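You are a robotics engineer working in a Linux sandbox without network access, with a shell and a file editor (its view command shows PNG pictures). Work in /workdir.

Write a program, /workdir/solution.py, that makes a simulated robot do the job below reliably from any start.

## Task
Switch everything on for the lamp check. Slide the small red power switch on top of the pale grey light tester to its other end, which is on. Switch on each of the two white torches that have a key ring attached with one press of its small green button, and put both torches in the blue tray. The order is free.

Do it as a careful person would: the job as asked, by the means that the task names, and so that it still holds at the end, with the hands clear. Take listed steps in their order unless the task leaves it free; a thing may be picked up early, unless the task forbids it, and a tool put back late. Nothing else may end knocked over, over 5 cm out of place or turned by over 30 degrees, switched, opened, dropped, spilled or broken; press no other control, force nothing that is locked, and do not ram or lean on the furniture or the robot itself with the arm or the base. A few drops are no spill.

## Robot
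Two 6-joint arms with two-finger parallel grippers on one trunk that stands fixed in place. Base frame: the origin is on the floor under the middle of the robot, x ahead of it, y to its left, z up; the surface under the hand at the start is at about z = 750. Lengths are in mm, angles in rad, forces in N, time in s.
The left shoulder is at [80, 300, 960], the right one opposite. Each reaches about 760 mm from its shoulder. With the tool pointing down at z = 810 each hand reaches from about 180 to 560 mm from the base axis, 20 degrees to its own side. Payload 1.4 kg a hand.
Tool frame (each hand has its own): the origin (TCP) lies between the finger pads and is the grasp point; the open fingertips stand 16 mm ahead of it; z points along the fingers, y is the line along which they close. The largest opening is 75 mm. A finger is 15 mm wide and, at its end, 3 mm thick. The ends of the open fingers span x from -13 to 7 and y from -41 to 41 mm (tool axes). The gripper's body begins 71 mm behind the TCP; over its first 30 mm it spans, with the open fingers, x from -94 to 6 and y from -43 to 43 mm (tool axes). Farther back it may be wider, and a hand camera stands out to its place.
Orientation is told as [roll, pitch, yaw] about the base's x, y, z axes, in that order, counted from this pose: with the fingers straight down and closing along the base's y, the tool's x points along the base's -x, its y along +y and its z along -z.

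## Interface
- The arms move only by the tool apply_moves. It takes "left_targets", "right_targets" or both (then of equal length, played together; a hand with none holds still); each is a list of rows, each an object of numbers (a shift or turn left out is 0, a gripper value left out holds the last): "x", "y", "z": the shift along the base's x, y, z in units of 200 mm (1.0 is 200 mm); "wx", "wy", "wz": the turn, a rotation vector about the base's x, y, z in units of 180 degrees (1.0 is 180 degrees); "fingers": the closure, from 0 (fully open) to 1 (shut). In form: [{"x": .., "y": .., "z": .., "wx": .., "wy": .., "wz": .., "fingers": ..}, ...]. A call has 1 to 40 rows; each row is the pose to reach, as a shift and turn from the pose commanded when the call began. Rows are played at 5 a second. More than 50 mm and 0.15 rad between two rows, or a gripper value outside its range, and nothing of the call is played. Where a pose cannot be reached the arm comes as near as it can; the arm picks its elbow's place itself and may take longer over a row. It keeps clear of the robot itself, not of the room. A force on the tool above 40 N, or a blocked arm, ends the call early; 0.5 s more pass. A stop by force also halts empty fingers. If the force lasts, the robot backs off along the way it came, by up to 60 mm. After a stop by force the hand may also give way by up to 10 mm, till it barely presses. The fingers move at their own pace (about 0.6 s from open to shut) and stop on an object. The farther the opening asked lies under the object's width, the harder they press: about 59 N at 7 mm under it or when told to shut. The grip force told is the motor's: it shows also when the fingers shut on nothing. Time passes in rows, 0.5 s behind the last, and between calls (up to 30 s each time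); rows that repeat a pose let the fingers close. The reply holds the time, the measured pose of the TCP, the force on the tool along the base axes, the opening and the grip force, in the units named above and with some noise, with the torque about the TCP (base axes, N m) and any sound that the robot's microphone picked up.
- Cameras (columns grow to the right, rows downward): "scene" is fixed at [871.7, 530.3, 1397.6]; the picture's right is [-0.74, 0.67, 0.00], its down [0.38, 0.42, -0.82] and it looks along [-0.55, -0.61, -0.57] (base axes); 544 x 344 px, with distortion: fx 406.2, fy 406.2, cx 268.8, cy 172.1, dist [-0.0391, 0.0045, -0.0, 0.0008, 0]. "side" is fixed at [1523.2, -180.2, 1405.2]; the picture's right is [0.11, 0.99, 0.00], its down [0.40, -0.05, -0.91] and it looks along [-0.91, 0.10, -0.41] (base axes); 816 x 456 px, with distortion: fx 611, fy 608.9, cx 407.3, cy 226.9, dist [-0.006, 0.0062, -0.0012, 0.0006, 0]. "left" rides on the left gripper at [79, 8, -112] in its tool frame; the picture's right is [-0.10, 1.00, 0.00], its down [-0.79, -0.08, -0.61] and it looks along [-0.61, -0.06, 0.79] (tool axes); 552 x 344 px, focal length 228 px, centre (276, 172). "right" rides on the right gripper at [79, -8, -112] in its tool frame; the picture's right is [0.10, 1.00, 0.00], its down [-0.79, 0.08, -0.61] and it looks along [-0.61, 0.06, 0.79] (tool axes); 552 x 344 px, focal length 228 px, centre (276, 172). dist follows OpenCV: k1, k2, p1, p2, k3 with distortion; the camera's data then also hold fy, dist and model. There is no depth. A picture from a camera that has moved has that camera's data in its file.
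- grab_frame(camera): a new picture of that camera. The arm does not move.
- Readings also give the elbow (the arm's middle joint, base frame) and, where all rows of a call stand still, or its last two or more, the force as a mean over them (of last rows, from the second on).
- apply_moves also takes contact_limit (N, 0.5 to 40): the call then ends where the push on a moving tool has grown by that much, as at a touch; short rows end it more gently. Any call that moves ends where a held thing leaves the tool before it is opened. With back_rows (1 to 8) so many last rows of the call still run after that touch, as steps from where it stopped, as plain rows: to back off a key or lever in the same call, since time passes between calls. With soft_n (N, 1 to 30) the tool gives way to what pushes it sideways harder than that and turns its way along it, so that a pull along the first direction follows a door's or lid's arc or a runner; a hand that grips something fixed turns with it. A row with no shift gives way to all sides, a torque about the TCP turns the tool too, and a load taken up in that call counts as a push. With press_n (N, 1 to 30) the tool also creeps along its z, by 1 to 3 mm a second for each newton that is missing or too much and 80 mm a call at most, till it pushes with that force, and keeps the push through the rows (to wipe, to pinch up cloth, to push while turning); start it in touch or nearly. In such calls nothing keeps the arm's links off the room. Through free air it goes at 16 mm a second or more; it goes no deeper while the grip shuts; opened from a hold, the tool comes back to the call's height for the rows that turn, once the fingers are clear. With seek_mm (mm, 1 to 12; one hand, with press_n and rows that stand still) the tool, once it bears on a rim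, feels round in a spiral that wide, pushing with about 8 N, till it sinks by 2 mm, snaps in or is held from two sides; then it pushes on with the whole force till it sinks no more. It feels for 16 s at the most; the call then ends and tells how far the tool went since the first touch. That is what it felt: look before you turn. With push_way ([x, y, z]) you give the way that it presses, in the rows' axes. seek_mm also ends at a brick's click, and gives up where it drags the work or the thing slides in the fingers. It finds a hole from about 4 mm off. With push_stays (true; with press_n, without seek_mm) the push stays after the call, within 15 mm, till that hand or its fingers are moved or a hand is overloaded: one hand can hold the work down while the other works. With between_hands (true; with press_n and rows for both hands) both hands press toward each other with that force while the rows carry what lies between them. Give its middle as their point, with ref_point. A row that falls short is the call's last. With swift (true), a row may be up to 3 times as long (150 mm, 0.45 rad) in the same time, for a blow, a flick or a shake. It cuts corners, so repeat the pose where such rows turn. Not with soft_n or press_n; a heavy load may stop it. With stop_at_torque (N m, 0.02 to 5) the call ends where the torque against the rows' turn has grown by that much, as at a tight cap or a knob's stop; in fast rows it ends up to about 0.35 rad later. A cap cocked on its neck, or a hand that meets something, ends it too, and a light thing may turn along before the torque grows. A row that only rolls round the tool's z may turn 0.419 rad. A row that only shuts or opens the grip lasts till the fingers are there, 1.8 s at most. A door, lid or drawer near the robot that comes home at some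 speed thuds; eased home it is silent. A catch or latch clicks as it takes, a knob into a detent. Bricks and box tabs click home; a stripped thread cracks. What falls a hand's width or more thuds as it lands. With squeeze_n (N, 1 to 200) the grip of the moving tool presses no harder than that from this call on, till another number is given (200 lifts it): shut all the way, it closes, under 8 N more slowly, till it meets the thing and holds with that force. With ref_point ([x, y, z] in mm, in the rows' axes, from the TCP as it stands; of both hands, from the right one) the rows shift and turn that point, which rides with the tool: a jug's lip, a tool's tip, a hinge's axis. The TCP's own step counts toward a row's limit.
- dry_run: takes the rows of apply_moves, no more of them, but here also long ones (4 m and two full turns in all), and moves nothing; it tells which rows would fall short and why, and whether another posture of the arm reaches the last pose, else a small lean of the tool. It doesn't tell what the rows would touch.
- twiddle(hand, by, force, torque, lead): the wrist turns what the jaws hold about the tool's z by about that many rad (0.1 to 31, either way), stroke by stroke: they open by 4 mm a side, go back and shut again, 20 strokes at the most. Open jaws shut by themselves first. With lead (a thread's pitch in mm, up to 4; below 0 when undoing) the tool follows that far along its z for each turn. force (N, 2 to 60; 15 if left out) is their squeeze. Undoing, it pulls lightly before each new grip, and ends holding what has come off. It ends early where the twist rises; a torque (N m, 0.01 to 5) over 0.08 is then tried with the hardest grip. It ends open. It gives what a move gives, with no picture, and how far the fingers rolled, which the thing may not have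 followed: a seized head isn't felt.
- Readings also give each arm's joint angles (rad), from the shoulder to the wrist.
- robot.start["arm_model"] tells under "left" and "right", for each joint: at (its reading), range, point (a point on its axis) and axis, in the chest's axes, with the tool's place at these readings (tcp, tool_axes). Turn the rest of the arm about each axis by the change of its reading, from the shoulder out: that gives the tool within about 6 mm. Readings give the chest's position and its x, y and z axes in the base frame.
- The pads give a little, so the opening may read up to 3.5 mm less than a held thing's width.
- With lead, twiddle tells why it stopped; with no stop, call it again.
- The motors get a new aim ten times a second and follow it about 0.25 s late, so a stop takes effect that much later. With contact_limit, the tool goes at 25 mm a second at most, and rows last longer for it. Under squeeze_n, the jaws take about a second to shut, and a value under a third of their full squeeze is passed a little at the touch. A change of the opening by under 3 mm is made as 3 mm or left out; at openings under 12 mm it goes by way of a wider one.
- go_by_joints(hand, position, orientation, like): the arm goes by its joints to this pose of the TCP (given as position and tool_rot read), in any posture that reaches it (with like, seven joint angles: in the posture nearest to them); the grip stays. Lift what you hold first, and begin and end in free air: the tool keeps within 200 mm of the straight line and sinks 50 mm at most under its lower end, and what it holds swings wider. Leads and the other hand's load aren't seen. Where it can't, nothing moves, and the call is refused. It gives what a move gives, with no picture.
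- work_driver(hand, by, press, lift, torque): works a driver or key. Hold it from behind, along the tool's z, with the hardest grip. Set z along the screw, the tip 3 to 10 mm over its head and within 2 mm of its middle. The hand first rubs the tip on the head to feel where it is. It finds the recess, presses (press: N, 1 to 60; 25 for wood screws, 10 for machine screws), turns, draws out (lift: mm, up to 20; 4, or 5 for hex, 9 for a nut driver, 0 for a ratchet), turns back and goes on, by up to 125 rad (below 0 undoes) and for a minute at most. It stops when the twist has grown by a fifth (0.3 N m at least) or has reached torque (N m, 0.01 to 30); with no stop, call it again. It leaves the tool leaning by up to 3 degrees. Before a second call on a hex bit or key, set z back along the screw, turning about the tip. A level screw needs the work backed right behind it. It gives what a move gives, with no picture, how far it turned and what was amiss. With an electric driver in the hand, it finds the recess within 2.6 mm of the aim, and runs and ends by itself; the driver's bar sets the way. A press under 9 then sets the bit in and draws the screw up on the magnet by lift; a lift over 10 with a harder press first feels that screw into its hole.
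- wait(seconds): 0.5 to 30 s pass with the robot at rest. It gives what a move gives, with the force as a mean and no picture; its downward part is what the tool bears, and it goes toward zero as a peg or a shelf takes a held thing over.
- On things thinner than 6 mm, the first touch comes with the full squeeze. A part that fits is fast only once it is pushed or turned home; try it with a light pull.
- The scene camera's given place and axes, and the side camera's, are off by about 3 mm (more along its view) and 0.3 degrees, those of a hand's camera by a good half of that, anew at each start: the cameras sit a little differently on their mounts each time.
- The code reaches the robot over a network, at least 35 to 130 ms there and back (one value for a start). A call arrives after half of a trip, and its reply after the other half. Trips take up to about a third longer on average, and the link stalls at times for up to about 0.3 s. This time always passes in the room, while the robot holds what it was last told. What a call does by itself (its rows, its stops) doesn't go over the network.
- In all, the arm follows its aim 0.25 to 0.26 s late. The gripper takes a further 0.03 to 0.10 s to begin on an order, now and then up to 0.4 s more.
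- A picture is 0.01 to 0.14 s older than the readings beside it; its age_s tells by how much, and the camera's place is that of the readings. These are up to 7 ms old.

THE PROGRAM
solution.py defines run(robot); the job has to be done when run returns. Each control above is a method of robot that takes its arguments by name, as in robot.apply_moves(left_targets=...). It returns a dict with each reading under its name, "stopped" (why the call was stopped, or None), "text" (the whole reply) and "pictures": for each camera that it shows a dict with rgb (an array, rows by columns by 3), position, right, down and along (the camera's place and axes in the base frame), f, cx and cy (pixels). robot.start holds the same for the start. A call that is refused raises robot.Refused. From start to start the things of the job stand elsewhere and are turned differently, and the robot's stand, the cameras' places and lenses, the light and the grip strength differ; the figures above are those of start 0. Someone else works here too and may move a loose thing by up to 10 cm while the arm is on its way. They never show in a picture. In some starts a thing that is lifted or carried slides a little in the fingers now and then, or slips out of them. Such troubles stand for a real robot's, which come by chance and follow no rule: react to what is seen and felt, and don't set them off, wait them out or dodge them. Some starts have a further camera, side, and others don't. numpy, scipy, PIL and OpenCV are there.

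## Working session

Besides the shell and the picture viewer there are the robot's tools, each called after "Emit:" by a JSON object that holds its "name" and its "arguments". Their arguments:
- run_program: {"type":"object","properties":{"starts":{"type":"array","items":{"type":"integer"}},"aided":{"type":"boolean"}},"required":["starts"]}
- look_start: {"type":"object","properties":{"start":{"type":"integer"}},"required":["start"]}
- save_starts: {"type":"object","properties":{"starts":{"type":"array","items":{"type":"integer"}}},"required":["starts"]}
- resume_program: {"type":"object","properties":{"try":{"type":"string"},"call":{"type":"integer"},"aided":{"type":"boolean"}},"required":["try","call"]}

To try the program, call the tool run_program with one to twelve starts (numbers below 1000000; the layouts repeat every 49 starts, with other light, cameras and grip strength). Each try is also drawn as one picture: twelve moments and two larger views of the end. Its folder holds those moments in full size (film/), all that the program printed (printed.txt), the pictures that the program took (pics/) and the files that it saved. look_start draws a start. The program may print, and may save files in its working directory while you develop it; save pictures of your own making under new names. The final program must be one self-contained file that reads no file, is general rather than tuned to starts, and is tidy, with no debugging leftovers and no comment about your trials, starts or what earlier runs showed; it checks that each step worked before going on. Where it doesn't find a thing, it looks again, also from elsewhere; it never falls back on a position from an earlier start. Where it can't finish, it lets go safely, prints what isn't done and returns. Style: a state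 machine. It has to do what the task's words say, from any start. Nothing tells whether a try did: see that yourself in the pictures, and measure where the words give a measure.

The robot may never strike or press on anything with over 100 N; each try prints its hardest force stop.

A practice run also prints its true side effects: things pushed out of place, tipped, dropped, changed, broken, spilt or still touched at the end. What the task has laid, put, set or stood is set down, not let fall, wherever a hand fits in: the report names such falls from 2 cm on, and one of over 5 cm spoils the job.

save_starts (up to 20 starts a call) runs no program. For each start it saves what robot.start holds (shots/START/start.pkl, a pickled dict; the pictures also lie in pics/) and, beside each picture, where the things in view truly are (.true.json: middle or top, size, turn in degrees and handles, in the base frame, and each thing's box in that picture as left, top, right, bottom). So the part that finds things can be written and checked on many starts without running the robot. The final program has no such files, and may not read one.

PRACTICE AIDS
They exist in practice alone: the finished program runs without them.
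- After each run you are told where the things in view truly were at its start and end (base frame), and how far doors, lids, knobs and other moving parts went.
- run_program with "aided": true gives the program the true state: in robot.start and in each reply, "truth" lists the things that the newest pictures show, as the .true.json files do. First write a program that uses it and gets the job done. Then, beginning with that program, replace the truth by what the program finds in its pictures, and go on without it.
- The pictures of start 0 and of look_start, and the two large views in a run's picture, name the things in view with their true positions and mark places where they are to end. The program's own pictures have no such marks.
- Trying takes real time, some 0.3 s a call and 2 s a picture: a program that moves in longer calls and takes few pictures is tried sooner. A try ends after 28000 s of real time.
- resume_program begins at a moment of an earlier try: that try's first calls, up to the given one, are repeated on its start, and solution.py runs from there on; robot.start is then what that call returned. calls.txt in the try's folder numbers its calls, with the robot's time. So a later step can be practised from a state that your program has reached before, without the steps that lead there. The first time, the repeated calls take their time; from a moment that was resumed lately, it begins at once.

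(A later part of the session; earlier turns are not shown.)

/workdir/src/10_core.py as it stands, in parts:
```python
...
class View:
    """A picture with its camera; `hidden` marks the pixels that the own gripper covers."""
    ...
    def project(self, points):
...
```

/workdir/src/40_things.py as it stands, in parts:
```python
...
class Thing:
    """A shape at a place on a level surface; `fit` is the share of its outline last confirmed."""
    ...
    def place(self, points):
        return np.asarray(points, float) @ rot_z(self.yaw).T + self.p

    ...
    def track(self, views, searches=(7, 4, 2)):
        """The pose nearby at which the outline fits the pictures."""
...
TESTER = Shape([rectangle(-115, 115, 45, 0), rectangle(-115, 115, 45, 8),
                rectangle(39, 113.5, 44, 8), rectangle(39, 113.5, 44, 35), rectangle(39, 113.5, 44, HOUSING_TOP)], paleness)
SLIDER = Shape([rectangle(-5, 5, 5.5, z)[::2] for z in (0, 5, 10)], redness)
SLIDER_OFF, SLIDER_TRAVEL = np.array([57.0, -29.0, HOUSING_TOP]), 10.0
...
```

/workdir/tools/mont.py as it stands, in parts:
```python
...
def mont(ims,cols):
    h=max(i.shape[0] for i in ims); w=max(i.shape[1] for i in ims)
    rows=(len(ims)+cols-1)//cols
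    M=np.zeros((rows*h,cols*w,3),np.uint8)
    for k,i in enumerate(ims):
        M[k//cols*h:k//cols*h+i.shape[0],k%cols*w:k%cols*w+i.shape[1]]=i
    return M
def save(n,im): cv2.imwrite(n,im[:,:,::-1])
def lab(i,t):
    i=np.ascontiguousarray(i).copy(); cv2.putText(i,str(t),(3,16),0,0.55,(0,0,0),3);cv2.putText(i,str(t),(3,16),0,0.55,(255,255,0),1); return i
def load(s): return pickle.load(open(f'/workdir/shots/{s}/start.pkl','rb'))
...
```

```bash
cd /workdir; cat src/40_things.py src/50_terrain.py
```

```text
# ---------------------------------------------------------------- the things and how they look

def paleness(view):
    light = view.rgb.min(2).astype(np.float32)
    uv = view.project(WORK_AREA)
    bench = sample(light, uv)[view.shows(uv)]
    dark = np.clip(np.percentile(bench, 20), 40, 75) if len(bench) else 55
    return np.clip((np.sqrt(light / dark) - 1.05) / 0.85, 0, 1) * np.clip(1.3 - 1.6 * blueness(view), 0, 1)


def blueness(view):
    r, g, b = np.moveaxis(view.rgb.astype(np.float32), -1, 0)
    return np.clip((b - (r + g) / 2 - 20) / 55, 0, 1)


def redness(view):
    r, g, b = np.moveaxis(view.rgb.astype(np.float32), -1, 0)
    return np.clip((r - np.maximum(g, b) - 10) / 100, 0, 1)


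def silhouette(rings_uv, shape):
    mask = np.zeros(shape, np.uint8)
    for pair in zip(rings_uv, rings_uv[1:]):
        cv2.fillConvexPoly(mask, cv2.convexHull((np.vstack(pair) * 16).astype(np.int32)), 1, shift=4)
    return mask


def rectangle(x0, x1, half_width, z, corner=1.0):
    """Eighty points round a level rectangle with rounded corners."""
    points = []
    corners = [(x1 - corner, half_width - corner), (x0 + corner, half_width - corner),
               (x0 + corner, corner - half_width), (x1 - corner, corner - half_width)]
    for i, (a, b) in enumerate(zip(corners, corners[1:] + corners[:1])):
        angles = (i + np.r_[0.33, 0.67, np.ones(18)]) * math.pi / 2
        middles = np.vstack([a, a, np.linspace(a, b, 18)])
        points.append(np.c_[middles, np.full(20, z)] + corner * heading(angles))
    return np.vstack(points)


class Shape:
    """A solid given by a row of cross-sections, and the colour in which it stands out."""

    def __init__(self, rings, colour, coarse=np.s_[:, ::2]):
        self.rings, self.colour = np.array(rings), colour
        self.coarse = self.rings[coarse]
        self.radius = norm(self.rings[..., :2]).max()
        self.middle = (self.rings[..., 2].min() + self.rings[..., 2].max()) / 2

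    def search(self, view, near, radius):
        """Poses near a point at which the silhouette matches the picture, best first."""
        step, half = self.radius / 22, 44
        n = half + math.ceil(radius / step)
        middle = near + self.middle * UP
        grid = plane_grid(near[0] - n * step, near[1] - n * step, 2 * n + 1, 2 * n + 1, step, middle[2])
        uv = view.project(grid)
        image = np.where(view.shows(uv), sample(view.feature(self.colour), uv), 0.4).astype(np.float32)
        ray = middle - view.c
        found = []
        for yaw in np.radians(np.arange(0, 360, 10)):
            rays = Thing(self, near, yaw).place(self.coarse) - view.c
            flat = rays * (ray[2] / np.minimum(rays[..., 2:], -1)) - ray
            inside = silhouette(flat[..., 1::-1] / step + half, (2 * half + 1,) * 2) > 0
            rim = grow(inside, 4) & ~inside
            template = inside / max(inside.sum(), 1) - rim / max(rim.sum(), 1)
            _, best, _, (j, i) = cv2.minMaxLoc(cv2.matchTemplate(image, template.astype(np.float32), cv2.TM_CCORR))
            found.append((best, Thing(self, grid[i + half, j + half] - self.middle * UP, yaw)))
        return [thing for score, thing in sorted(found, key=lambda item: -item[0]) if score > 0.15]

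    def match(self, view, near, radius):
        """The best fitting pose near a point, and the best one facing the other way."""
        found = self.search(view, near, radius)
        reverse = [t for t in found if abs(wrap(t.yaw - found[0].yaw)) > 2 and norm(t.p - found[0].p) < 20]
        return sorted((t.track([view]) for t in found[:1] + reverse[:1]), key=lambda t: -t.fit)


class Thing:
    """A shape at a place on a level surface; `fit` is the share of its outline last confirmed."""

    def __init__(self, shape, p, yaw, fit=0.0):
        self.shape, self.p, self.yaw, self.fit = shape, np.array(p, float), yaw, fit

    def place(self, points):
        return np.asarray(points, float) @ rot_z(self.yaw).T + self.p

    def local(self, points):
        return (points - self.p) @ rot_z(self.yaw)

    def shifted(self, d):
        return Thing(self.shape, self.p + [d[0], d[1], 0], self.yaw + d[2] / self.shape.radius)

    def outline(self, view):
        """The shape's points that lie on its outline in this view, and the outline's normals."""
        uv = view.project(self.place(self.shape.rings))
        scale = min(4.0, 700 / np.ptp(uv, axis=(0, 1)).max())
        fine = scale * (uv - uv.min((0, 1))) + 12
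        mask = silhouette(fine, (int(fine[..., 1].max()) + 12, int(fine[..., 0].max()) + 12))
        u, v = np.moveaxis(fine.round().astype(int), -1, 0)
        on = cv2.distanceTransform(mask, cv2.DIST_L2, 5)[v, u] < 1.5
        dv, du = np.gradient(blur(mask, 5))
        normals = -np.stack([du[v, u], dv[v, u]], -1)[on]
        return self.shape.rings[on], normals / (norm(normals)[:, None] + 1e-9)

    def edges(self, view, search):
        """Outline points with an edge near them, their normals, the edges, and how many were sought."""
        if view.shows(view.project(self.place(self.shape.coarse))).mean() < 0.25:
            return np.zeros((0, 3)), np.zeros((0, 2)), np.zeros((0, 2)), 0
        points, normals = self.outline(view)
        uv = view.project(self.place(points))
        t = np.arange(-search - 0.75, search + 0.76, 0.25)
        profile = sample(view.feature(self.shape.colour), uv[:, None] + normals[:, None] * t[:, None])
        drop = profile[:, :-6] - profile[:, 6:]
        k = drop.argmax(1)
        edges = uv + normals * t[3:-3][k][:, None]
        visible = view.shows(uv, 3)
        found = visible & view.shows(edges) & (drop.max(1) > 0.06) & (k > 0) & (k < drop.shape[1] - 1)
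        return points[found], normals[found], edges[found], max(visible.sum(), 0.6 * len(points))

    def track(self, views, searches=(7, 4, 2)):
        """The pose nearby at which the outline fits the pictures."""
        thing = self
        for search in searches:
            seen = [(view, *thing.edges(view, search)) for view in views]
            if sum(len(item[1]) for item in seen) < 15:
                return Thing(self.shape, self.p, self.yaw)

            def misses(d):
                return np.concatenate([dot(view.project(thing.shifted(d).place(points)) - edges, normals)
                                       for view, points, normals, edges, _ in seen])

            best = least_squares(lambda d: np.r_[misses(d), 0.05 * d], np.zeros(3),
                                 loss="cauchy", f_scale=search / 4).x
            share = (np.abs(misses(best)) < 1.2).sum() / sum(item[4] for item in seen)
            thing = thing.shifted(best)
        thing.fit = share
        return thing

    def contrast(self, view):
        """How well the silhouette stands out in a view, and how much that view counts."""
        uv = view.project(self.place(self.shape.coarse))
        if view.shows(uv).mean() < 0.5:
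            return 0.0, 0.0
        inside = silhouette(uv, view.hidden.shape) > 0
        rim = grow(inside, max(2, round(math.sqrt(inside.sum()) / 8))) & ~inside & ~view.hidden
        image = view.feature(self.shape.colour)
        inside &= ~view.hidden
        if not inside.any() or not rim.any():
            return 0.0, 0.0
        return image[inside].mean() - image[rim].mean(), view.shows(uv).mean() ** 2 / view.pixel_size(self.p)


def torch_shape(side):
    """A torch lying flat, head at +x, with its button on the right (side 1) or on the left (-1)."""
    sections = np.array([  # x, left, right, half height, thickest at
        [-31.5, 3.2, -1.2, 3.7, 0.8], [-30, 8.5, -7.1, 5.5, 0.7], [-27, 12.4, -10.9, 8.1, 0.6],
        [-23, 15.1, -13.7, 10.4, 0.7], [-18, 16.3, -15.5, 12.7, 2.2], [-12, 16.4, -16.4, 14.2, 3.3],
        [-6, 16.4, -16.3, 14.4, 3.4], [0, 16.0, -15.4, 13.4, 3.3], [4, 15.4, -14.1, 11.1, 3.1],
        [8, 13.0, -12.7, 8.3, 3.1], [11, 12.7, -8.8, 10.7, 2.6], [14, 13.7, -9.8, 11.6, 2.4],
        [18, 14.7, -10.7, 12.5, 2.3], [24, 15.0, -11.0, 13.0, 2.3], [31.5, 15.2, -11.2, 13.2, 2.3]])
    xs, t = np.linspace(-31.5, 31.5, 43), np.linspace(0, 2 * math.pi, 48, endpoint=False)
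    left, right, half, thickest = [np.interp(xs, sections[:, 0], column)[:, None] for column in sections.T[1:]]
    y = thickest + np.where(np.cos(t) > 0, left - thickest, thickest - right) * np.cos(t)
    rings = np.stack([xs[:, None] + 0 * y, y, half * np.sin(t)], -1) @ euler("YX", rad(-2.5), rad(-10)).T
    return Shape(rings * [1, side, 1] + TORCH_AXIS * UP, paleness, np.s_[::3, ::3])


WORK_AREA = plane_grid(300, -360, 36, 72, 10, BENCH_Z)
TORCH_AXIS = 12.2
TORCH = {side: torch_shape(side) for side in (1, -1)}
HOUSING_TOP = 62.0
TESTER = Shape([rectangle(-115, 115, 45, 0), rectangle(-115, 115, 45, 8),
                rectangle(39, 113.5, 44, 8), rectangle(39, 113.5, 44, 35), rectangle(39, 113.5, 44, HOUSING_TOP)], paleness)
SLIDER = Shape([rectangle(-5, 5, 5.5, z)[::2] for z in (0, 5, 10)], redness)
SLIDER_OFF, SLIDER_TRAVEL = np.array([57.0, -29.0, HOUSING_TOP]), 10.0
TRAY_FLOOR = np.array([86.0, 66.0, 3.0])
TRAY = Shape([rectangle(-89, 89, 69, 0, 8), rectangle(-95, 95, 75, 37, 10), rectangle(-98, 98, 78, 40, 12)], blueness)


def ring_evidence(torch, view):
    """How clearly a picture shows a key ring lying at the torch's tail (0 to 1)."""
    x, y = combinations(np.arange(-64, -24, 1.25), np.arange(-32, 32, 1.25))
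    centres = np.stack([x, y, np.full_like(x, 1.5)], -1)[np.hypot(x + 31, y) < 32][:, None]
    ways = heading(np.linspace(0, 2 * math.pi, 24, endpoint=False))
    blue = blur(np.sqrt(view.rgb[..., 2].astype(np.float32)), 0.5)
    inner, wire, outer = [view.project(torch.place(centres + r * ways)) for r in (6.5, 11, 15.5)]
    ridge = sample(blue, wire) - np.maximum(sample(blue, inner), sample(blue, outer))
    body = grow(silhouette(view.project(torch.place(torch.shape.coarse)), blue.shape), 1).astype(np.float32)
    seen = view.shows(wire) & (sample(body, wire) + sample(body, outer) < 0.5)
    return ((np.clip(ridge, -1, 1) * seen).sum(1) / np.maximum(seen.sum(1), 17)).max()


def slot_evidence(torch, view):
    """Above 0 if the dark slot, and with it the button, is on the torch's right."""
    light = view.rgb[..., 1].astype(np.float32)
    right, left = [sample(light, view.project(torch.place(plane_grid(-16, y, 13, 5, 1, 24)))).mean() for y in (-8, 4)]
    return (left - right) / (left + right)


def find(shape, views, most):
    """Poses at which the views together show the shape, each with a `score`, best first."""
    step = shape.radius / 8
    grid = plane_grid(150, -620, round(660 / step), round(1240 / step), step, BENCH_Z + shape.middle)
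    total, weight = 0.0, 1e-6
    for view in views:
        uv = view.project(grid)
        share = view.shows(uv) / view.pixel_size(grid)
        total, weight = total + share * sample(view.feature(shape.colour), uv), weight + share
    blobs = blur(total / weight, 2.5) - blur(total / weight, 7)
    reach = np.minimum(*[norm((grid - shoulder(hand))[..., :2]) for hand in SIDE])
    peaks = (blobs == cv2.dilate(blobs, np.ones((7, 7)))) & (blobs > 0.08) & (reach < 750)
    found = []
    for seed in grid[peaks][np.argsort(-blobs[peaks])][:most]:
        around = seed + 0.8 * shape.radius * heading(np.arange(12) * math.pi / 6)
        ranked = sorted(views, key=lambda v: -v.shows(v.project(around)).mean() ** 3 / v.pixel_size(seed))
        for view in ranked[:3]:
            for thing in shape.match(view, seed - shape.middle * UP, 0.6 * shape.radius):
                contrasts, weights = np.array([thing.contrast(v) for v in views]).T
                thing.score = thing.fit * (contrasts @ weights) / (weights.sum() + 1e-9)
                found.append(thing)
    return sorted(found, key=lambda thing: -thing.score)


def find_slider(tester, view):
    """The red slider on a tester and how far it is from its off end, or None."""
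    found = SLIDER.search(view, tester.place(SLIDER_OFF + [SLIDER_TRAVEL / 2, 0, 0]), 16)
    slider = found and Thing(SLIDER, found[0].p, tester.yaw).track([view], (3, 2))
    if not slider or slider.contrast(view)[0] < 0.25:
        return None
    slider.yaw, slider.travel = tester.yaw, (tester.local(slider.p) - SLIDER_OFF)[0]
    return slider


def find_tester(views):
    for tester in find(TESTER, views, 4)[:6]:
        tester = tester.track(views, (9, 6, 4, 2))
        if tester.fit > 0.35 and any(find_slider(tester, view) for view in views):
            return tester
    return None


def find_tray(views):
    found = find(TRAY, views, 4)
    return found[0].track(views, (4, 2)) if found and found[0].score > 0.48 else None


def in_tray(torch, tray):
    return tray is not None and (np.abs(tray.local(torch.p)[:2]) < TRAY_FLOOR[:2] - 5).all()


def find_torches(views, tray):
    """Up to two torches that have a key ring; the tray's walls may hide the ring of one inside."""
    torches = []
    for torch in find(TORCH[1], views, 24):
        if len(torches) == 2 or torch.score < 0.28:
            break
        if any(norm(torch.p - other.p) < 28 for other in torches):
            continue
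        ring = max([ring_evidence(torch, view) for view in views if view.pixel_size(torch.p) < 2.4], default=0)
        if in_tray(torch, tray):
            torch.p[2] += TRAY_FLOOR[2]
            torches.append(torch)
        elif ring > 0.45 and torch.score + ring > 1.05:
            torches.append(torch)
    return torches


# ---------------------------------------------------------------- what stands in the way

def gripper_points(opening):
    """Points all over the fingers, and a little under the gripper's body and its camera, in the tool frame."""
    front = polyline(np.vstack([FINGER_INNER, [[-55, 1.5, -40], [-97, 2, -58]]]), 6)
    back = polyline(np.vstack([FINGER_OUTER, [[9, 24, -55]]]), 6)
    thickness = np.interp(-front[:, 2], [-15, -8, 9, 38, 55], [3, 5.5, 8, 16, 24])
    edges = np.vstack([front, front + np.outer(thickness, [0, 1, 0]), back, back * [1, 0, 1]])
    half = max(opening / 2 + 24, 45)
    plate = combinations(np.linspace(-97, 8, 10), np.linspace(-half, half, 10), [-55.0])
    camera = combinations([20, 35, 50, 65, 78, 91, 104], [-22, -11, 0, 11, 22], [-100.0])
    return np.vstack([finger(edges, 1, opening), finger(edges, -1, opening),
                      np.stack(plate, -1), np.stack(camera, -1)])


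class Terrain:
    """The height of the bench and of what stands on it, as a map."""

    STEP = 3.0
    GRID = plane_grid(60, -660, 270, 440, STEP, BENCH_Z)

    def __init__(self, heights):
        self.heights = np.array(heights, np.float32)
        self.widened = {}

    def cells(self, points):
        index = (np.asarray(points)[..., :2] - self.GRID[0, 0, :2]) / self.STEP
        return np.clip(index.round().astype(np.int32), 0, np.array(self.heights.shape, np.int32) - 1)

    def set_level(self, points, height=None):
        """Puts the area that the points span at this height; by default a little over the highest of them."""
        height = points[..., 2].max() + 5 if height is None else height
        cells = np.ascontiguousarray(self.cells(points).reshape(-1, 2)[:, ::-1])
        cv2.fillConvexPoly(self.heights, cv2.convexHull(cells), float(height))

    def at(self, values, points):
        return values[tuple(np.moveaxis(self.cells(points), -1, 0))]

    def clearance(self, p, R, points, margin):
        """For tool poses, the least height of the points over anything within margin of them."""
        if margin not in self.widened:
            size = 2 * round(margin / self.STEP) + 1
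            self.widened[margin] = cv2.dilate(self.heights, cv2.getStructuringElement(cv2.MORPH_ELLIPSE, (size, size)))
        placed = p[..., None, :] + points @ np.swapaxes(R, -1, -2)
        return (placed[..., 2] - self.at(self.widened[margin], placed)).min(-1)



class Scene:
    """What a survey found: the things of the job, the loose clutter and the bench's extent."""

    def __init__(self, views, bench):
        views = [view for view in views if view]
        self.tester, self.tray = find_tester(views), find_tray(views)
        self.torches = [Torch(pose) for pose in find_torches(views, self.tray)]
        grid = Terrain.GRID + 4 * UP
        least = np.full(grid.shape[:2], 2.0)
        for view in views:
            uv = view.project(grid)
            least = np.where(view.shows(uv), np.minimum(least, sample(view.feature(paleness), uv)), least)
        self.clutter = Terrain(np.where(grow((least > 0.35) & (least < 2), 1), BENCH_Z + 18, BENCH_Z))
        for torch in self.torches:
            self.clutter.set_level(torch.pose.place(rectangle(-34, 34, 18, 0)), BENCH_Z)
        for thing in filter(None, (self.tester, self.tray)):
            self.clutter.set_level(thing.place(thing.shape.rings * 1.03), BENCH_Z)
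        ink = (bench.total / (bench.weight + 1e-6))[::2, ::2]
        self.printed = blur(ink * ink, 5) > 0.04 ** 2

    def inherit(self, known):
        """Carries over what was known of each torch from the nearest one of an earlier survey."""
        pairs = sorted(((new, old) for new in self.torches for old in known),
                       key=lambda pair: norm(pair[0].pose.p - pair[1].pose.p))
        while pairs:
            new, old = pairs[0]
            new.lit, new.misses = old.lit, old.misses
            pairs = [pair for pair in pairs if pair[0] is not new and pair[1] is not old]

    def terrain(self, without=None, clutter=True):
        terrain = Terrain(self.clutter.heights if clutter else Terrain.GRID[..., 2])
        if self.tray:
            terrain.set_level(self.tray.place(TRAY.rings))
            x, y, z = TRAY_FLOOR
            terrain.set_level(self.tray.place(rectangle(2 - x, x - 2, y - 2, 0)), BENCH_Z + z)
        for torch in self.torches:
            if torch is not without:
                terrain.set_level(torch.pose.place(torch.pose.shape.coarse))
        if self.tester and without is not self.tester:
            terrain.set_level(self.tester.place(TESTER.rings[:2]), BENCH_Z + 18)
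            terrain.set_level(self.tester.place(TESTER.rings[2:]))
            terrain.set_level(self.tester.place(SLIDER.rings + SLIDER_OFF))
        return terrain

    def stations(self, torch):
        """Spots (x, y, z, yaw) on the free bench where a torch may be laid, and the room round each."""
        terrain = self.terrain(without=torch)
        free = self.printed & (terrain.heights <= BENCH_Z)
        room = Terrain.STEP * cv2.distanceTransform(free.astype(np.uint8), cv2.DIST_L2, 5)
        spots = np.stack(combinations(np.arange(250, 600, 25), np.arange(-300, 301, 25), [BENCH_Z], SPOT_YAWS), -1)
        room = terrain.at(room, spots)
        return spots[room > 42], room[room > 42]

    def slots(self):
        """Spots in the two halves of the tray, and how far each leaves the ring from the walls."""
        x, y, z, yaw = combinations([-46, -36, 36, 46], [-22, 0, 22], [TRAY_FLOOR[2]], SPOT_YAWS)
        middles = np.stack([x, y, z], -1)
        room = (TRAY_FLOOR - np.abs(middles - 50 * heading(yaw)))[:, :2].min(1)
        return np.c_[self.tray.place(middles), yaw + self.tray.yaw], room


class Torch:
    def __init__(self, pose):
        self.pose, self.side, self.lit, self.misses = pose, 1, False, 0

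    def turn_over(self):
        self.side = -self.side
        self.pose = Thing(TORCH[self.side], self.pose.p, self.pose.yaw)

    def spot(self):
        return np.r_[self.pose.p, self.pose.yaw]


SPOT_YAWS = np.radians(np.arange(0, 360, 15))
```

```bash
cd /workdir; cat src/60_arm.py src/70_plan.py; cat tools/vw.py tools/mont.py; cat mk.sh
```

```text
# ---------------------------------------------------------------- the arms

HOVER = 55.0


class Trouble(Exception):
    """A step did not work."""


class Arm:
    """One arm with its camera. Poses given to it and told by it are true poses."""

    FRICTION = np.array([2.0, 8.0, 3.0, 1.5, 1.5, 3.0]) * 1e-3

    def __init__(self, robot, hand, bench):
        self.robot, self.hand, self.bench = robot, hand, bench
        self.mount = Mount(hand)
        self.reply = robot.start
        self.aim = self.reading()
        self.shift, self.twist = np.zeros(3), np.eye(3)
        self.home = self.reading()

    def reading(self):
        roll, pitch, yaw = self.reply[self.hand + "_tool_rot"]
        return np.array(self.reply[self.hand + "_position"], float), euler("ZYX", yaw, pitch, roll) @ TOOL_DOWN

    def pose(self):
        p, R = self.reading()
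        return p + self.shift, self.twist @ R

    def as_read(self, p, R):
        return np.asarray(p, float) - self.shift, self.twist.T @ R

    def opening(self):
        return self.reply[self.hand + "_width"]

    def view_of(self, picture):
        if self.opening() > FULL_OPENING - 0.5 and len(self.mount.evidence) < 8:
            self.mount.learn(View(picture))
        return self.mount.view(picture, *self.pose(), self.opening())

    def trust(self, view):
        """Takes a located view as the hand's true pose."""
        (p, R), (read_p, read_R) = self.mount.tool_pose(view), self.reading()
        self.shift, self.twist = p - read_p, R @ read_R.T

    def look(self):
        """A new picture; `located` tells whether the bench's print confirmed its pose."""
        view = self.view_of(self.robot.grab_frame(camera=self.hand)["pictures"][self.hand])
        located = self.bench.locate(view, (6.0, 0.03), 24) or self.bench.locate(view, (10.0, 0.08), 48)
        if located:
            view = located
            self.trust(view)
            self.bench.add(view)
        view.located = bool(located)
        return view

    def ease(self, p, R):
        """The joints' margin at poses and on the way down to them, up to a comfortable one."""
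        p, R = self.as_read(p, R)
        margin = np.minimum(joint_margin(self.hand, p, R), joint_margin(self.hand, p + HOVER * UP, R))
        return np.where(p[..., 1] * SIDE[self.hand] > -150, np.minimum(margin, 0.3), -1.0)

    def play(self, aims, opening=None, **options):
        """Plays a list of aims, which are poses as read."""
        while aims:
            p0, R0 = self.aim
            rows = []
            for p, R in aims[:40]:
                turn = to_rotvec(R @ R0.T)
                if rows and norm(turn) > 2.0:
                    break
                row = dict(zip(("x", "y", "z", "wx", "wy", "wz"), np.r_[(p - p0) / 200, turn / math.pi].tolist()))
                if opening is not None:
                    row["fingers"] = float(np.clip(1 - opening / FULL_OPENING, 0, 1))
                rows.append(row)
            self.reply = self.robot.apply_moves(**{self.hand + "_targets": rows}, **options)
            if self.reply["stopped"]:
                self.aim = self.reading()
                raise Trouble(f"the {self.hand} arm was stopped: {self.reply['stopped']}")
            self.aim, aims = aims[len(rows) - 1], aims[len(rows):]

    def rows_through(self, aims, step, hold=2):
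        """Short enough steps from the present aim through these ones."""
        rows = [self.aim]
        for p, R in aims:
            p0, R0 = rows[-1]
            turn = to_rotvec(R @ R0.T)
            n = max(1, math.ceil(norm(p - p0) / step), math.ceil(norm(turn) / 0.12))
            rows += [(p0 + (p - p0) * i / n, from_rotvec(turn * i / n) @ R0) for i in range(1, n + 1)]
        return rows[1:] + rows[-1:] * hold

    def within_reach(self, p, R):
        return forward(self.hand, np.clip(inverse(self.hand, p, R), JOINT_LOW - 0.06, JOINT_HIGH + 0.03))

    def line(self, p, R, step=15, **options):
        self.play(self.rows_through([self.within_reach(*self.as_read(p, R))], step), **options)

    def rise(self, height, **options):
        p, R = self.pose()
        self.line(p + height * UP, R, **options)

    def travel(self, p, R, terrain, points, gap, step=35, low=False, **options):
        """Goes to a pose, or as far above it as keeps the points `gap` over the terrain all the way.

        With `low` it goes no higher than that either.
        """
        q0, q1 = inverse(self.hand, *self.aim), inverse(self.hand, *self.as_read(p, R))
        P, A = forward(self.hand, np.linspace(q0, q1, 9))
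        turn = norm(to_rotvec(A[1:] @ np.swapaxes(A[:-1], 1, 2))).max()
        count = math.ceil(8 * max(norm(np.diff(P, axis=0)).max() / (0.7 * step), turn / 0.11, 0.1))
        P, A = forward(self.hand, np.linspace(q0, q1, count + 1))
        heights = P[:, 2] + gap - terrain.clearance(P + self.shift, self.twist @ A, points, 18)
        heights = maximum_filter1d(heights if low else np.maximum(heights, P[:, 2]), 3)
        index = np.arange(count + 1)
        P[:, 2] = (heights - 0.6 * step * np.abs(index[:, None] - index)).max(1)
        aims = list(zip(*self.within_reach(P, A)))
        self.play(self.rows_through(aims[:1] + aims, step), **options)

    def settle(self, p, R, tolerance=0.6, tries=5):
        """Works the joints' friction out of the last millimetres, then lets them rest."""
        goal = self.as_read(p, R)
        wanted = inverse(self.hand, *goal)
        for _ in range(tries):
            now = self.reading()
            if norm(now[0] - goal[0]) < tolerance and norm(to_rotvec(now[1] @ goal[1].T)) < 0.02:
                break
            q, aimed = inverse(self.hand, *now), inverse(self.hand, *self.aim)
            way = np.sign(wanted - q)
            slack = np.maximum(self.FRICTION - (aimed - q) * way, 0) * (np.abs(wanted - q) > 0.0015)
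            lead = np.clip(aimed - q + slack * way, -0.03, 0.03)
            self.play(self.rows_through([forward(self.hand, wanted + lead)], 10))
        self.play(self.rows_through([self.reading()], 10, hold=1))

    def push(self, way, distance, most_lead):
        """Pushes along a level direction till the hand has gone that far or its aim leads by `most_lead`."""
        start, R = self.reading()
        aim = self.aim[0]
        while True:
            gone = self.reading()[0] - start
            print('   push', (gone @ way).round(1), (gone - (gone @ way) * way).round(1), 'lead', ((aim - start - gone) @ way).round(1), self.reply[self.hand + '_ft_force']) #DEV
            if gone @ way >= distance or (aim - start - gone) @ way >= most_lead:
                break
            aim = aim + 3 * way - 0.7 * (gone - (gone @ way) * way)
            self.play(self.rows_through([(aim, self.aim[1])], 3, hold=1))
        self.play(self.rows_through([self.reading()], 8, hold=1))

    def grip(self, opening, force=200, hold=3):
        self.play([self.aim] * hold, opening, squeeze_n=force)


def chart_bench(robot, arms, bench):
    """Starts the bench's map and gives the fixed cameras' views at their refined poses.

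    At the start the hands are where they are read, which gives the map its scale and place.
    """
    pictures = robot.start["pictures"]
    fixed = {name: View(pictures[name]) for name in ("scene", "side") if name in pictures}
    rough = BenchMap()
    for i, view in enumerate(fixed.values()):
        rough.add((i and rough.locate(view, (4.0, 0.007), 30)) or view)
    anchors = []
    for arm in arms:
        view = rough.locate(arm.view_of(pictures[arm.hand]), (10.0, 0.08), 48)
        if view:
            anchors.append((arm, view, *arm.mount.tool_pose(view)))
    turn = np.eye(3)
    if len(anchors) == 2:
        seen, read = anchors[0][2] - anchors[1][2], arms[0].reading()[0] - arms[1].reading()[0]
        turn = rot_z(math.atan2(read[1], read[0]) - math.atan2(seen[1], seen[0]))
    for arm, view, p, R in anchors:
        view = view.placed(arm.reading()[0] + turn @ (view.c - p), turn @ view.R)
        arm.trust(view)
        bench.add(view)
    for name, view in fixed.items():
        located = bench.locate(view, (3.0, 0.005), 24)
        print('chart',name,len(anchors),located and ((located.c-view.c).round(1),np.degrees(to_rotvec(located.R@view.R.T)).round(2))) #DEV
        fixed[name] = located or view
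        bench.add(fixed[name])
    return fixed


# ---------------------------------------------------------------- choosing how to take and where to put

PAD = np.array([-4.0, 0.0, 7.0])
NO_WAY = -9.0


class Holds:
    """Tool poses in a thing's frame, each with its opening and with a cost for being less sure."""

    def __init__(self, p, R, opening, cost):
        self.p, self.R = p, R
        self.opening, self.cost = np.broadcast_to(opening, p.shape[:-1]), np.broadcast_to(cost, p.shape[:-1])

    def __getitem__(self, index):
        return Holds(self.p[index], self.R[index], self.opening[index], self.cost[index])

    def at(self, spots):
        """The tool poses for things at these spots (x, y, z, yaw)."""
        Z = rot_z(spots[..., 3])
        return spots[..., :3] + turned(Z, self.p), Z @ self.R

    def on(self, thing):
        return self.at(np.r_[thing.p, thing.yaw])


def pinches(middle, opening, floor, skews=(0,), rolls=(0, -10, 10, -18, 18, -25, 25)):
    """Holds across a thing's x axis with the pads at `middle` and the fingertips just over `floor`."""
    way, skew, pitch, roll = np.radians(combinations([0, 180], skews, [-15, 0, 10, 20, 27, 33, 38], rolls))
    R = tool_axes(way + skew, pitch, roll)
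    opening = opening + 16 * np.abs(skew) - 14 * np.abs(roll)
    p = middle - turned(R, PAD)
    lowest = p[:, 2] + (R[:, 2] @ gripper_points(0).T).min(1) - opening / 2 * np.abs(R[:, 2, 1])
    p[:, 2] += np.maximum(floor * (1 - 1.8 * np.abs(roll)) - lowest, 0)
    return Holds(p, R, opening, 0.1 * np.abs(pitch - 0.1) + 0.5 * np.abs(roll) + 0.4 * np.abs(skew))


def grasps(side):
    """Holds on the torch's body. A skewed one turns the finger on the button's side away from the button."""
    return pinches([-12, 0, TORCH_AXIS], 50, 3.5, skews=-side * np.array([0, 15, 30]))


def presses(side):
    """Holds at which closing the fingers pushes the button in, with the torch's other flank as the backing."""
    pitch = np.radians([0, 8, 15])
    p = np.stack([8.7 - 11 * np.tan(pitch), np.full(3, 1.0 * side), np.full(3, 24.0)], -1)
    return Holds(p, tool_axes(rad(8) * side, pitch), 48.0, 0.3 * pitch)


PLAIN_GRASPS = pinches([-12, 0, TORCH_AXIS], 50, 3.5, rolls=[0])
SLIDER_GRASPS = pinches([0, 0, 5], 34, 1.5, rolls=(0, -10, 10))


class Planner:
    """Rates holds and spots for one thing by the joints' margin and the room round the hand."""

    def __init__(self, scene, arms, thing):
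        self.scene, self.arms = scene, arms
        self.solid, self.cluttered = scene.terrain(thing, clutter=False), scene.terrain(thing)

    def rate(self, arm, holds, spots, load=np.zeros((0, 3)), bonus=0.0, most=200):
        """A score for each pairing of holds and spots; the room is worked out for the best ones only."""
        p, R = holds.at(spots)
        ease = arm.ease(p, R)
        score = np.where(ease > 0.01, ease - holds.cost + bonus, NO_WAY).ravel()
        order = np.argsort(-score)
        score[order[most:]] = NO_WAY
        openings = np.broadcast_to(holds.opening, ease.shape).ravel()
        best = order[:most][score[order[:most]] > NO_WAY]
        for opening in np.unique(openings[best]):
            some = best[openings[best] == opening]
            pose = p.reshape(-1, 3)[some], R.reshape(-1, 3, 3)[some], np.vstack([gripper_points(opening), load])
            score[some] -= 0.12 * (self.cluttered.clearance(*pose, 3) < -3)
            score[some] -= sum(0.08 * (self.solid.clearance(*pose, margin) < -3) for margin in (9, 15))
            score[some[self.solid.clearance(*pose, 3) < -3]] = NO_WAY
        return score.reshape(ease.shape)

    def ranked(self, holds, spot):
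        """The usable (score, arm, hold) at a spot, best first."""
        options = [(score, arm, holds[i]) for arm in self.arms
                   for i, score in enumerate(self.rate(arm, holds, spot)) if score > NO_WAY]
        return sorted(options, key=lambda option: -option[0])


class TorchPlanner(Planner):
    """Finds a torch's next step: a press, a move to the tray, or a move to a better spot on the bench."""

    def __init__(self, scene, arms, torch):
        super().__init__(scene, arms, torch)
        self.torch = torch
        self.slots, ring_room = scene.slots()
        self.slot_bonus = 0.6 + 0.004 * np.minimum(ring_room, 12)
        self.stations, room = scene.stations(torch)
        worth = np.max([self.onward(arm) for arm in arms], 0)
        if not torch.lit:
            worth = np.minimum(worth, np.max([self.reach(arm, presses(torch.side)).max(1) for arm in arms], 0))
        way = norm(self.stations[:, :3] - torch.pose.p)
        self.station_bonus = np.where(worth > 0.02, 1.5 * worth, -1) + 0.005 * np.minimum(room, 90) - 0.0002 * way - 0.9

    def reach(self, arm, holds):
        return arm.ease(*holds.at(self.stations[:, None])) - holds.cost

    def onward(self, arm):
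        """For each station, how easily this arm takes a torch from there to the tray."""
        into_tray = [self.rate(arm, PLAIN_GRASPS[i], self.slots, most=100).max() for i in range(len(PLAIN_GRASPS.p))]
        return np.minimum(self.reach(arm, PLAIN_GRASPS), np.where(np.array(into_tray) > NO_WAY, 0.3, NO_WAY)).max(1, initial=NO_WAY)

    def destination(self, arm, hold):
        """The best (score, spot) for the torch, held like this."""
        load = (self.torch.pose.shape.coarse[::2, ::2].reshape(-1, 3) - hold.p) @ hold.R
        choices = [(self.stations, self.station_bonus)] + [(self.slots, self.slot_bonus)] * self.torch.lit
        spots, bonus = (np.concatenate(parts) for parts in zip(*choices))
        scores = self.rate(arm, hold, spots, load, bonus, most=120)
        return (scores.max(), spots[scores.argmax()]) if len(spots) else (NO_WAY, None)

    def press(self):
        options = [] if self.torch.lit or in_tray(self.torch.pose, self.scene.tray) else \
            self.ranked(presses(self.torch.side), self.torch.spot())
        return options[0][1:] if options and options[0][0] > -0.05 else None

    def grasp(self):
        options = self.ranked(grasps(self.torch.side), self.torch.spot())
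        options = [option for arm in self.arms for option in [o for o in options if o[1] is arm][:14]]
        totals = [score + self.destination(arm, hold)[0] for score, arm, hold in options]
        return options[np.argmax(totals)][1:] if options and max(totals) > NO_WAY / 2 else None


import pickle,sys,glob
sys.path.insert(0,'/workdir/tools')
for f in sorted(glob.glob('/workdir/src/*.py')): exec(compile(open(f).read(),f,'exec'))
from mont import *
np.set_printoptions(suppress=True,linewidth=170)
def views(run):
    out={}
    for k,d in pickle.load(open(f'/workdir/runs/{run}/views.pkl','rb')).items():
        if isinstance(d,dict):
            v=View.__new__(View); v.__dict__.update(d); v.features={}; out[k]=v
        else: out[k]=d
    return out
import pickle,sys,cv2,numpy as np
def mont(ims,cols):
    h=max(i.shape[0] for i in ims); w=max(i.shape[1] for i in ims)
    rows=(len(ims)+cols-1)//cols
    M=np.zeros((rows*h,cols*w,3),np.uint8)
    for k,i in enumerate(ims):
        M[k//cols*h:k//cols*h+i.shape[0],k%cols*w:k%cols*w+i.shape[1]]=i
    return M
def save(n,im): cv2.imwrite(n,im[:,:,::-1])
def lab(i,t):
    i=np.ascontiguousarray(i).copy(); cv2.putText(i,str(t),(3,16),0,0.55,(0,0,0),3);cv2.putText(i,str(t),(3,16),0,0.55,(255,255,0),1); return i
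def load(s): return pickle.load(open(f'/workdir/shots/{s}/start.pkl','rb'))
if __name__=='__main__':
    cam=sys.argv[1]; ss=[int(x) for x in sys.argv[3:]]
    save(sys.argv[2],mont([lab(load(s)['pictures'][cam]['rgb'],s) for s in ss],3 if cam!='side' else 2))
#!/bin/sh
# dev build: sources with their #DEV lines, plus logging
cat /workdir/src/*.py /workdir/dev/main.py > /workdir/solution.py && python -c "exec(open('/workdir/solution.py').read())"
```

```bash
cd /workdir; ls runs/014_start8 runs/014_start8/film runs/014_start8/pics | head -80; cat runs/014_start8/printed.txt | head -30; python tools/lst.py 2>/dev/null | head -5; cat tools/lst.py
```

```text
runs/014_start8:
calls.txt
dbg.txt
film
film.png
log.pkl
notes.pkl
pics
printed.txt
solution.py

runs/014_start8/film:
00_0s.png
01_26s.png
02_42s.png
03_59s.png
04_77s.png
05_93s.png
06_110s.png
07_129s.png
08_153s.png
09_180s.png
10_212s.png
11_246s.png

runs/014_start8/pics:
000_left.json
000_left.png
000_right.json
000_right.png
000_scene.json
000_scene.png
000_side.json
000_side.png
003_left.json
003_left.png
005_left.json
005_left.png
009_right.json
009_right.png
012_right.json
012_right.png
014_right.json
014_right.png
017_scene.json
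017_scene.png
018_side.json
018_side.png
021_left.json
021_left.png
027_left.json
027_left.png
033_left.json
033_left.png
041_left.json
041_left.png
065_left.json
065_left.png
067_left.json
067_left.png
072_left.json
072_left.png
080_left.json
080_left.png
089_left.json
089_left.png
113_left.json
113_left.png
115_left.json
115_left.png
121_left.json
121_left.png
129_left.json
129_left.png
135_left.json
135_left.png
141_left.json
141_left.png
149_left.json
149_left.png
Traceback (most recent call last):
  File "solution.py", line 1080, in grasp
    totals = [score + self.destination(arm, hold)[0] for score, arm, hold in options]
                      ~~~~~~~~~~~~~~~~^^^^^^^^^^^
  File "solution.py", line 1067, in destination
    choices = [(self.stations, self.station_bonus)] + [(self.slots, self.slot_bonus)] * self.torch.lit
                                                      ~~~~~~~~~~~~~~~~~~~~~~~~~~~~~~~~^~~~~~~~~~~~~~~~
TypeError: can't multiply sequence by non-int of type 'numpy.bool'

0 ['scene', 'right', 'left', 'side'] scene [ 871.7  530.3 1397.6] (344, 544, 3) side [1523.2 -180.2 1405.2] [397.4, 298.3, 884.7] [397.1, -300.8, 883.9] [-0.1, 0.1, 959.9]
     tester power slider [547.0, 221.0, 817.0] None None None [1.0, 0.0, 0.0] 0.0 [0.0, 10.0] None
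     torch [423.0, 75.0, 762.0] 155.0 100 [63.0, 26.0, 32.0] None None None [745.0, 779.0]
     blue parts tray [383.0, -273.0, 770.0] 144.0 0 [150.0, 190.0, 40.0] None None None [750.0, 790.0]
     torch [645.0, 36.0, 762.0] -44.0 100 [63.0, 26.0, 32.0] None None None [745.0, 779.0]
import json,glob,pickle,sys
import numpy as np
def things(s):
    out={}
    for f in sorted(glob.glob(f'/workdir/shots/{s}/pics/*.true.json')):
        for t in json.load(open(f))['things']:
            out[(t['name'],tuple(t.get('centre',[])))]=t
    return list(out.values())
if __name__=='__main__':
  for s in range(30):
    d=pickle.load(open(f'/workdir/shots/{s}/start.pkl','rb'))
    print(s,list(d['pictures']), 'scene',d['pictures']['scene']['position'],d['pictures']['scene']['rgb'].shape, 'side',d['pictures']['side']['position'] if 'side' in d['pictures'] else None, d['left_position'],d['right_position'],d['chest position'])
    for t in things(s):
        if t['name'] in('torch','blue parts tray','light tester','tester power slider'):
            print('    ',t['name'],t['centre'],t.get('yaw'),t.get('tilt'),t.get('size'),t.get('axis'),t.get('now'),t.get('shut_open'),t.get('foot_top_z'))
```

```bash
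cd /workdir; python -c "
import sys; sys.path.insert(0,'tools')
from mont import *
import cv2
ims=[lab(cv2.imread(f'runs/014_start8/pics/{n}_left.png')[:,:,::-1],n) for n in ['021','027','033','041','065','135']]
save('v/a.png',cv2.resize(mont(ims,3),None,fx=1.15,fy=1.15))
"; ls shots/8/pics; python - <<'E'
import json,glob
for f in sorted(glob.glob('/workdir/shots/8/pics/*left.true.json')):
    for t in json.load(open(f))['things']:
        if 'tester' in t['name']: print(t)
E
```

```text
000_left.json
000_left.png
000_left.true.json
000_right.json
000_right.png
000_right.true.json
000_scene.json
000_scene.png
000_scene.true.json
000_side.json
000_side.png
000_side.true.json
{'name': 'tester power slider', 'centre': [497.0, 271.0, 817.0], 'handles': [[497.0, 271.0, 818.0]], 'moves': 'slides', 'axis': [1.0, 0.0, 0.0], 'now': 0.0, 'shut_open': [0.0, 10.0], 'box': [253, 196, 265, 206]}
{'name': 'light tester', 'centre': [440.0, 300.0, 781.0], 'size': [90.0, 230.0, 62.0], 'yaw': -90.0, 'tilt': 0, 'foot_top_z': [750.0, 812.0], 'box': [219, 9, 324, 231]}
```

View /workdir/v/a.png

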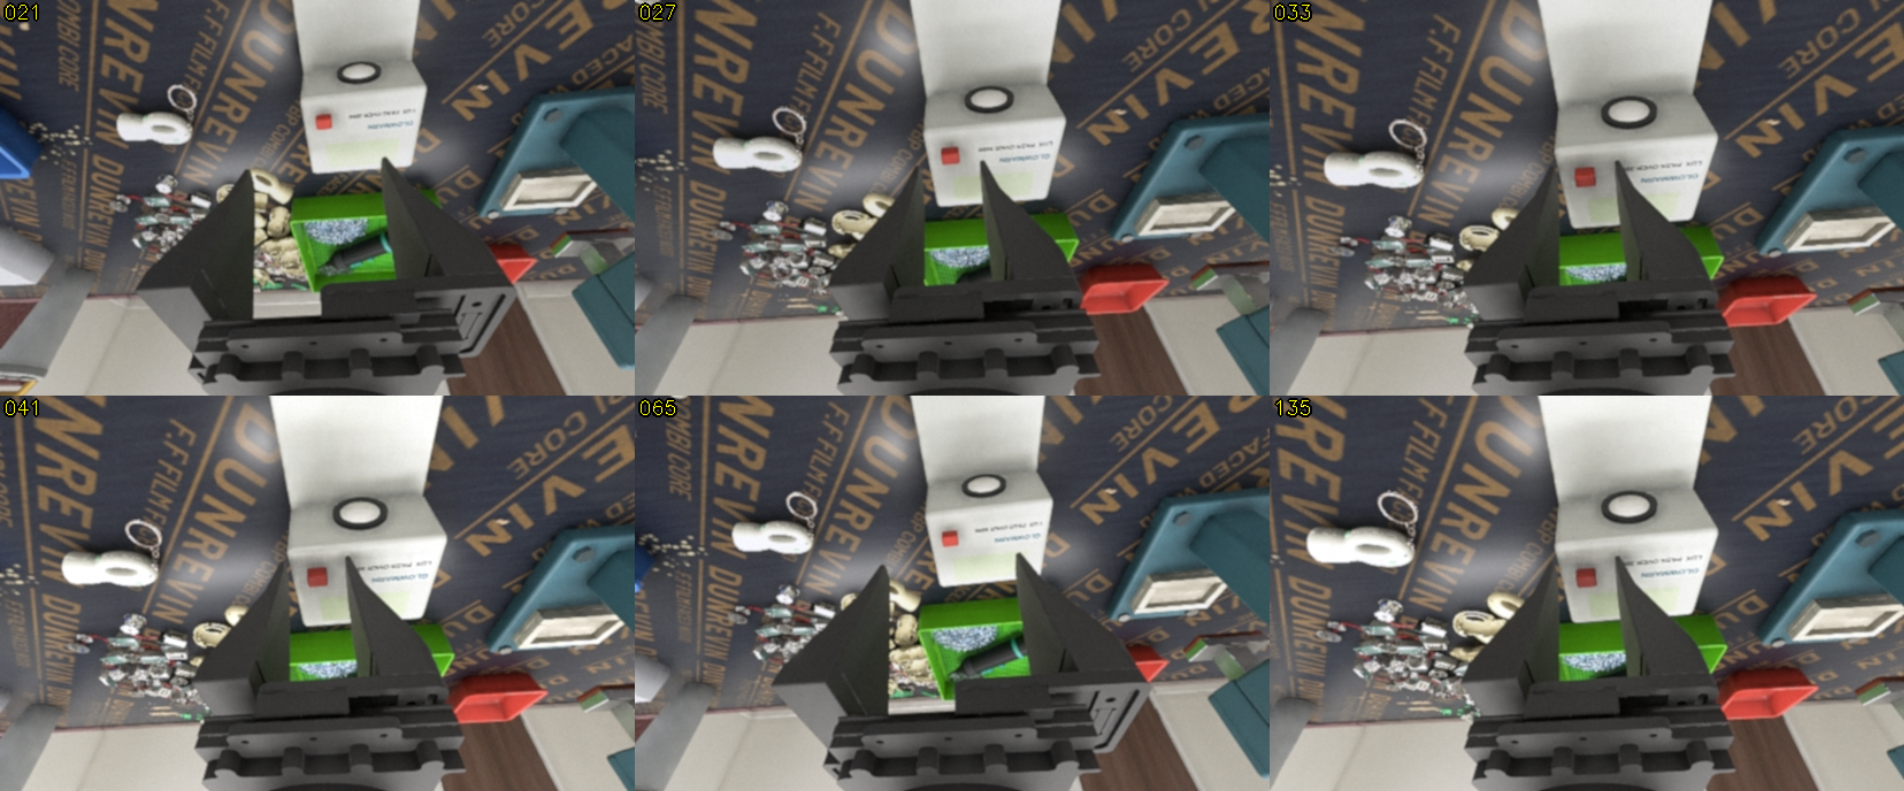

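```bash
cd /workdir; cat >> tools/vw.py <<'E'
def notes(run):
    out=[]
    for n,i,vs in pickle.load(open(f'/workdir/runs/{run}/notes.pkl','rb')):
        L=[]
        for d in vs:
            v=View.__new__(View); v.__dict__.update(d); v.features={}; L.append(v)
        out.append((n,i,L))
    return out
def crop(v,P,half=25,z=8,draw=()):
    u=v.project(P).round().astype(int); x0,y0=u[0]-half,u[1]-half
    im=cv2.warpAffine(v.rgb,np.array([[z,0,-x0*z+(z-1)/2],[0,z,-y0*z+(z-1)/2]],float),(2*half*z,2*half*z),flags=cv2.INTER_CUBIC)
    for pts,col in draw:
        for q in v.project(np.asarray(pts).reshape(-1,3)):
            cv2.circle(im,(int((q[0]-x0)*z+(z-1)/2),int((q[1]-y0)*z+(z-1)/2)),1,col,-1)
    return im
E
python - <<'E'
exec(open('/workdir/tools/vw.py').read())
N=notes('014_start8')
print([(n,i) for n,i,_ in N])
ims=[]
for n,i,L in N:
    if i in(2,4,16,21,26,33,52,144):
        v=L[0]
        t=Thing(TESTER,[440,300,750],0).track([v]) if i<50 else Thing(TESTER,[444.7,298,750] if i<60 else [462,293.7,750],0).track([v])
        s=Thing(SLIDER,t.place(SLIDER_OFF),t.yaw)
        ims.append(lab(crop(v,s.p,25,9,[(s.place(SLIDER.rings),(0,255,0)),(t.place(TESTER.rings[-1]),(0,0,255))]),f'{n}{i} {t.p.round(1)}'))
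save('/workdir/v/a.png',mont(ims,4))
E
```

```text
[('left', 2), ('left', 4), ('right', 7), ('right', 9), ('right', 11), ('survey', 14), ('left', 16), ('left', 21), ('left', 26), ('left', 33), ('left', 52), ('left', 54), ('left', 58), ('left', 65), ('left', 72), ('left', 92), ('left', 94), ('left', 99), ('left', 106), ('left', 112), ('left', 117), ('left', 124), ('left', 144), ('right', 147), ('right', 152), ('right', 159), ('right', 166), ('right', 173), ('right', 176)]
```

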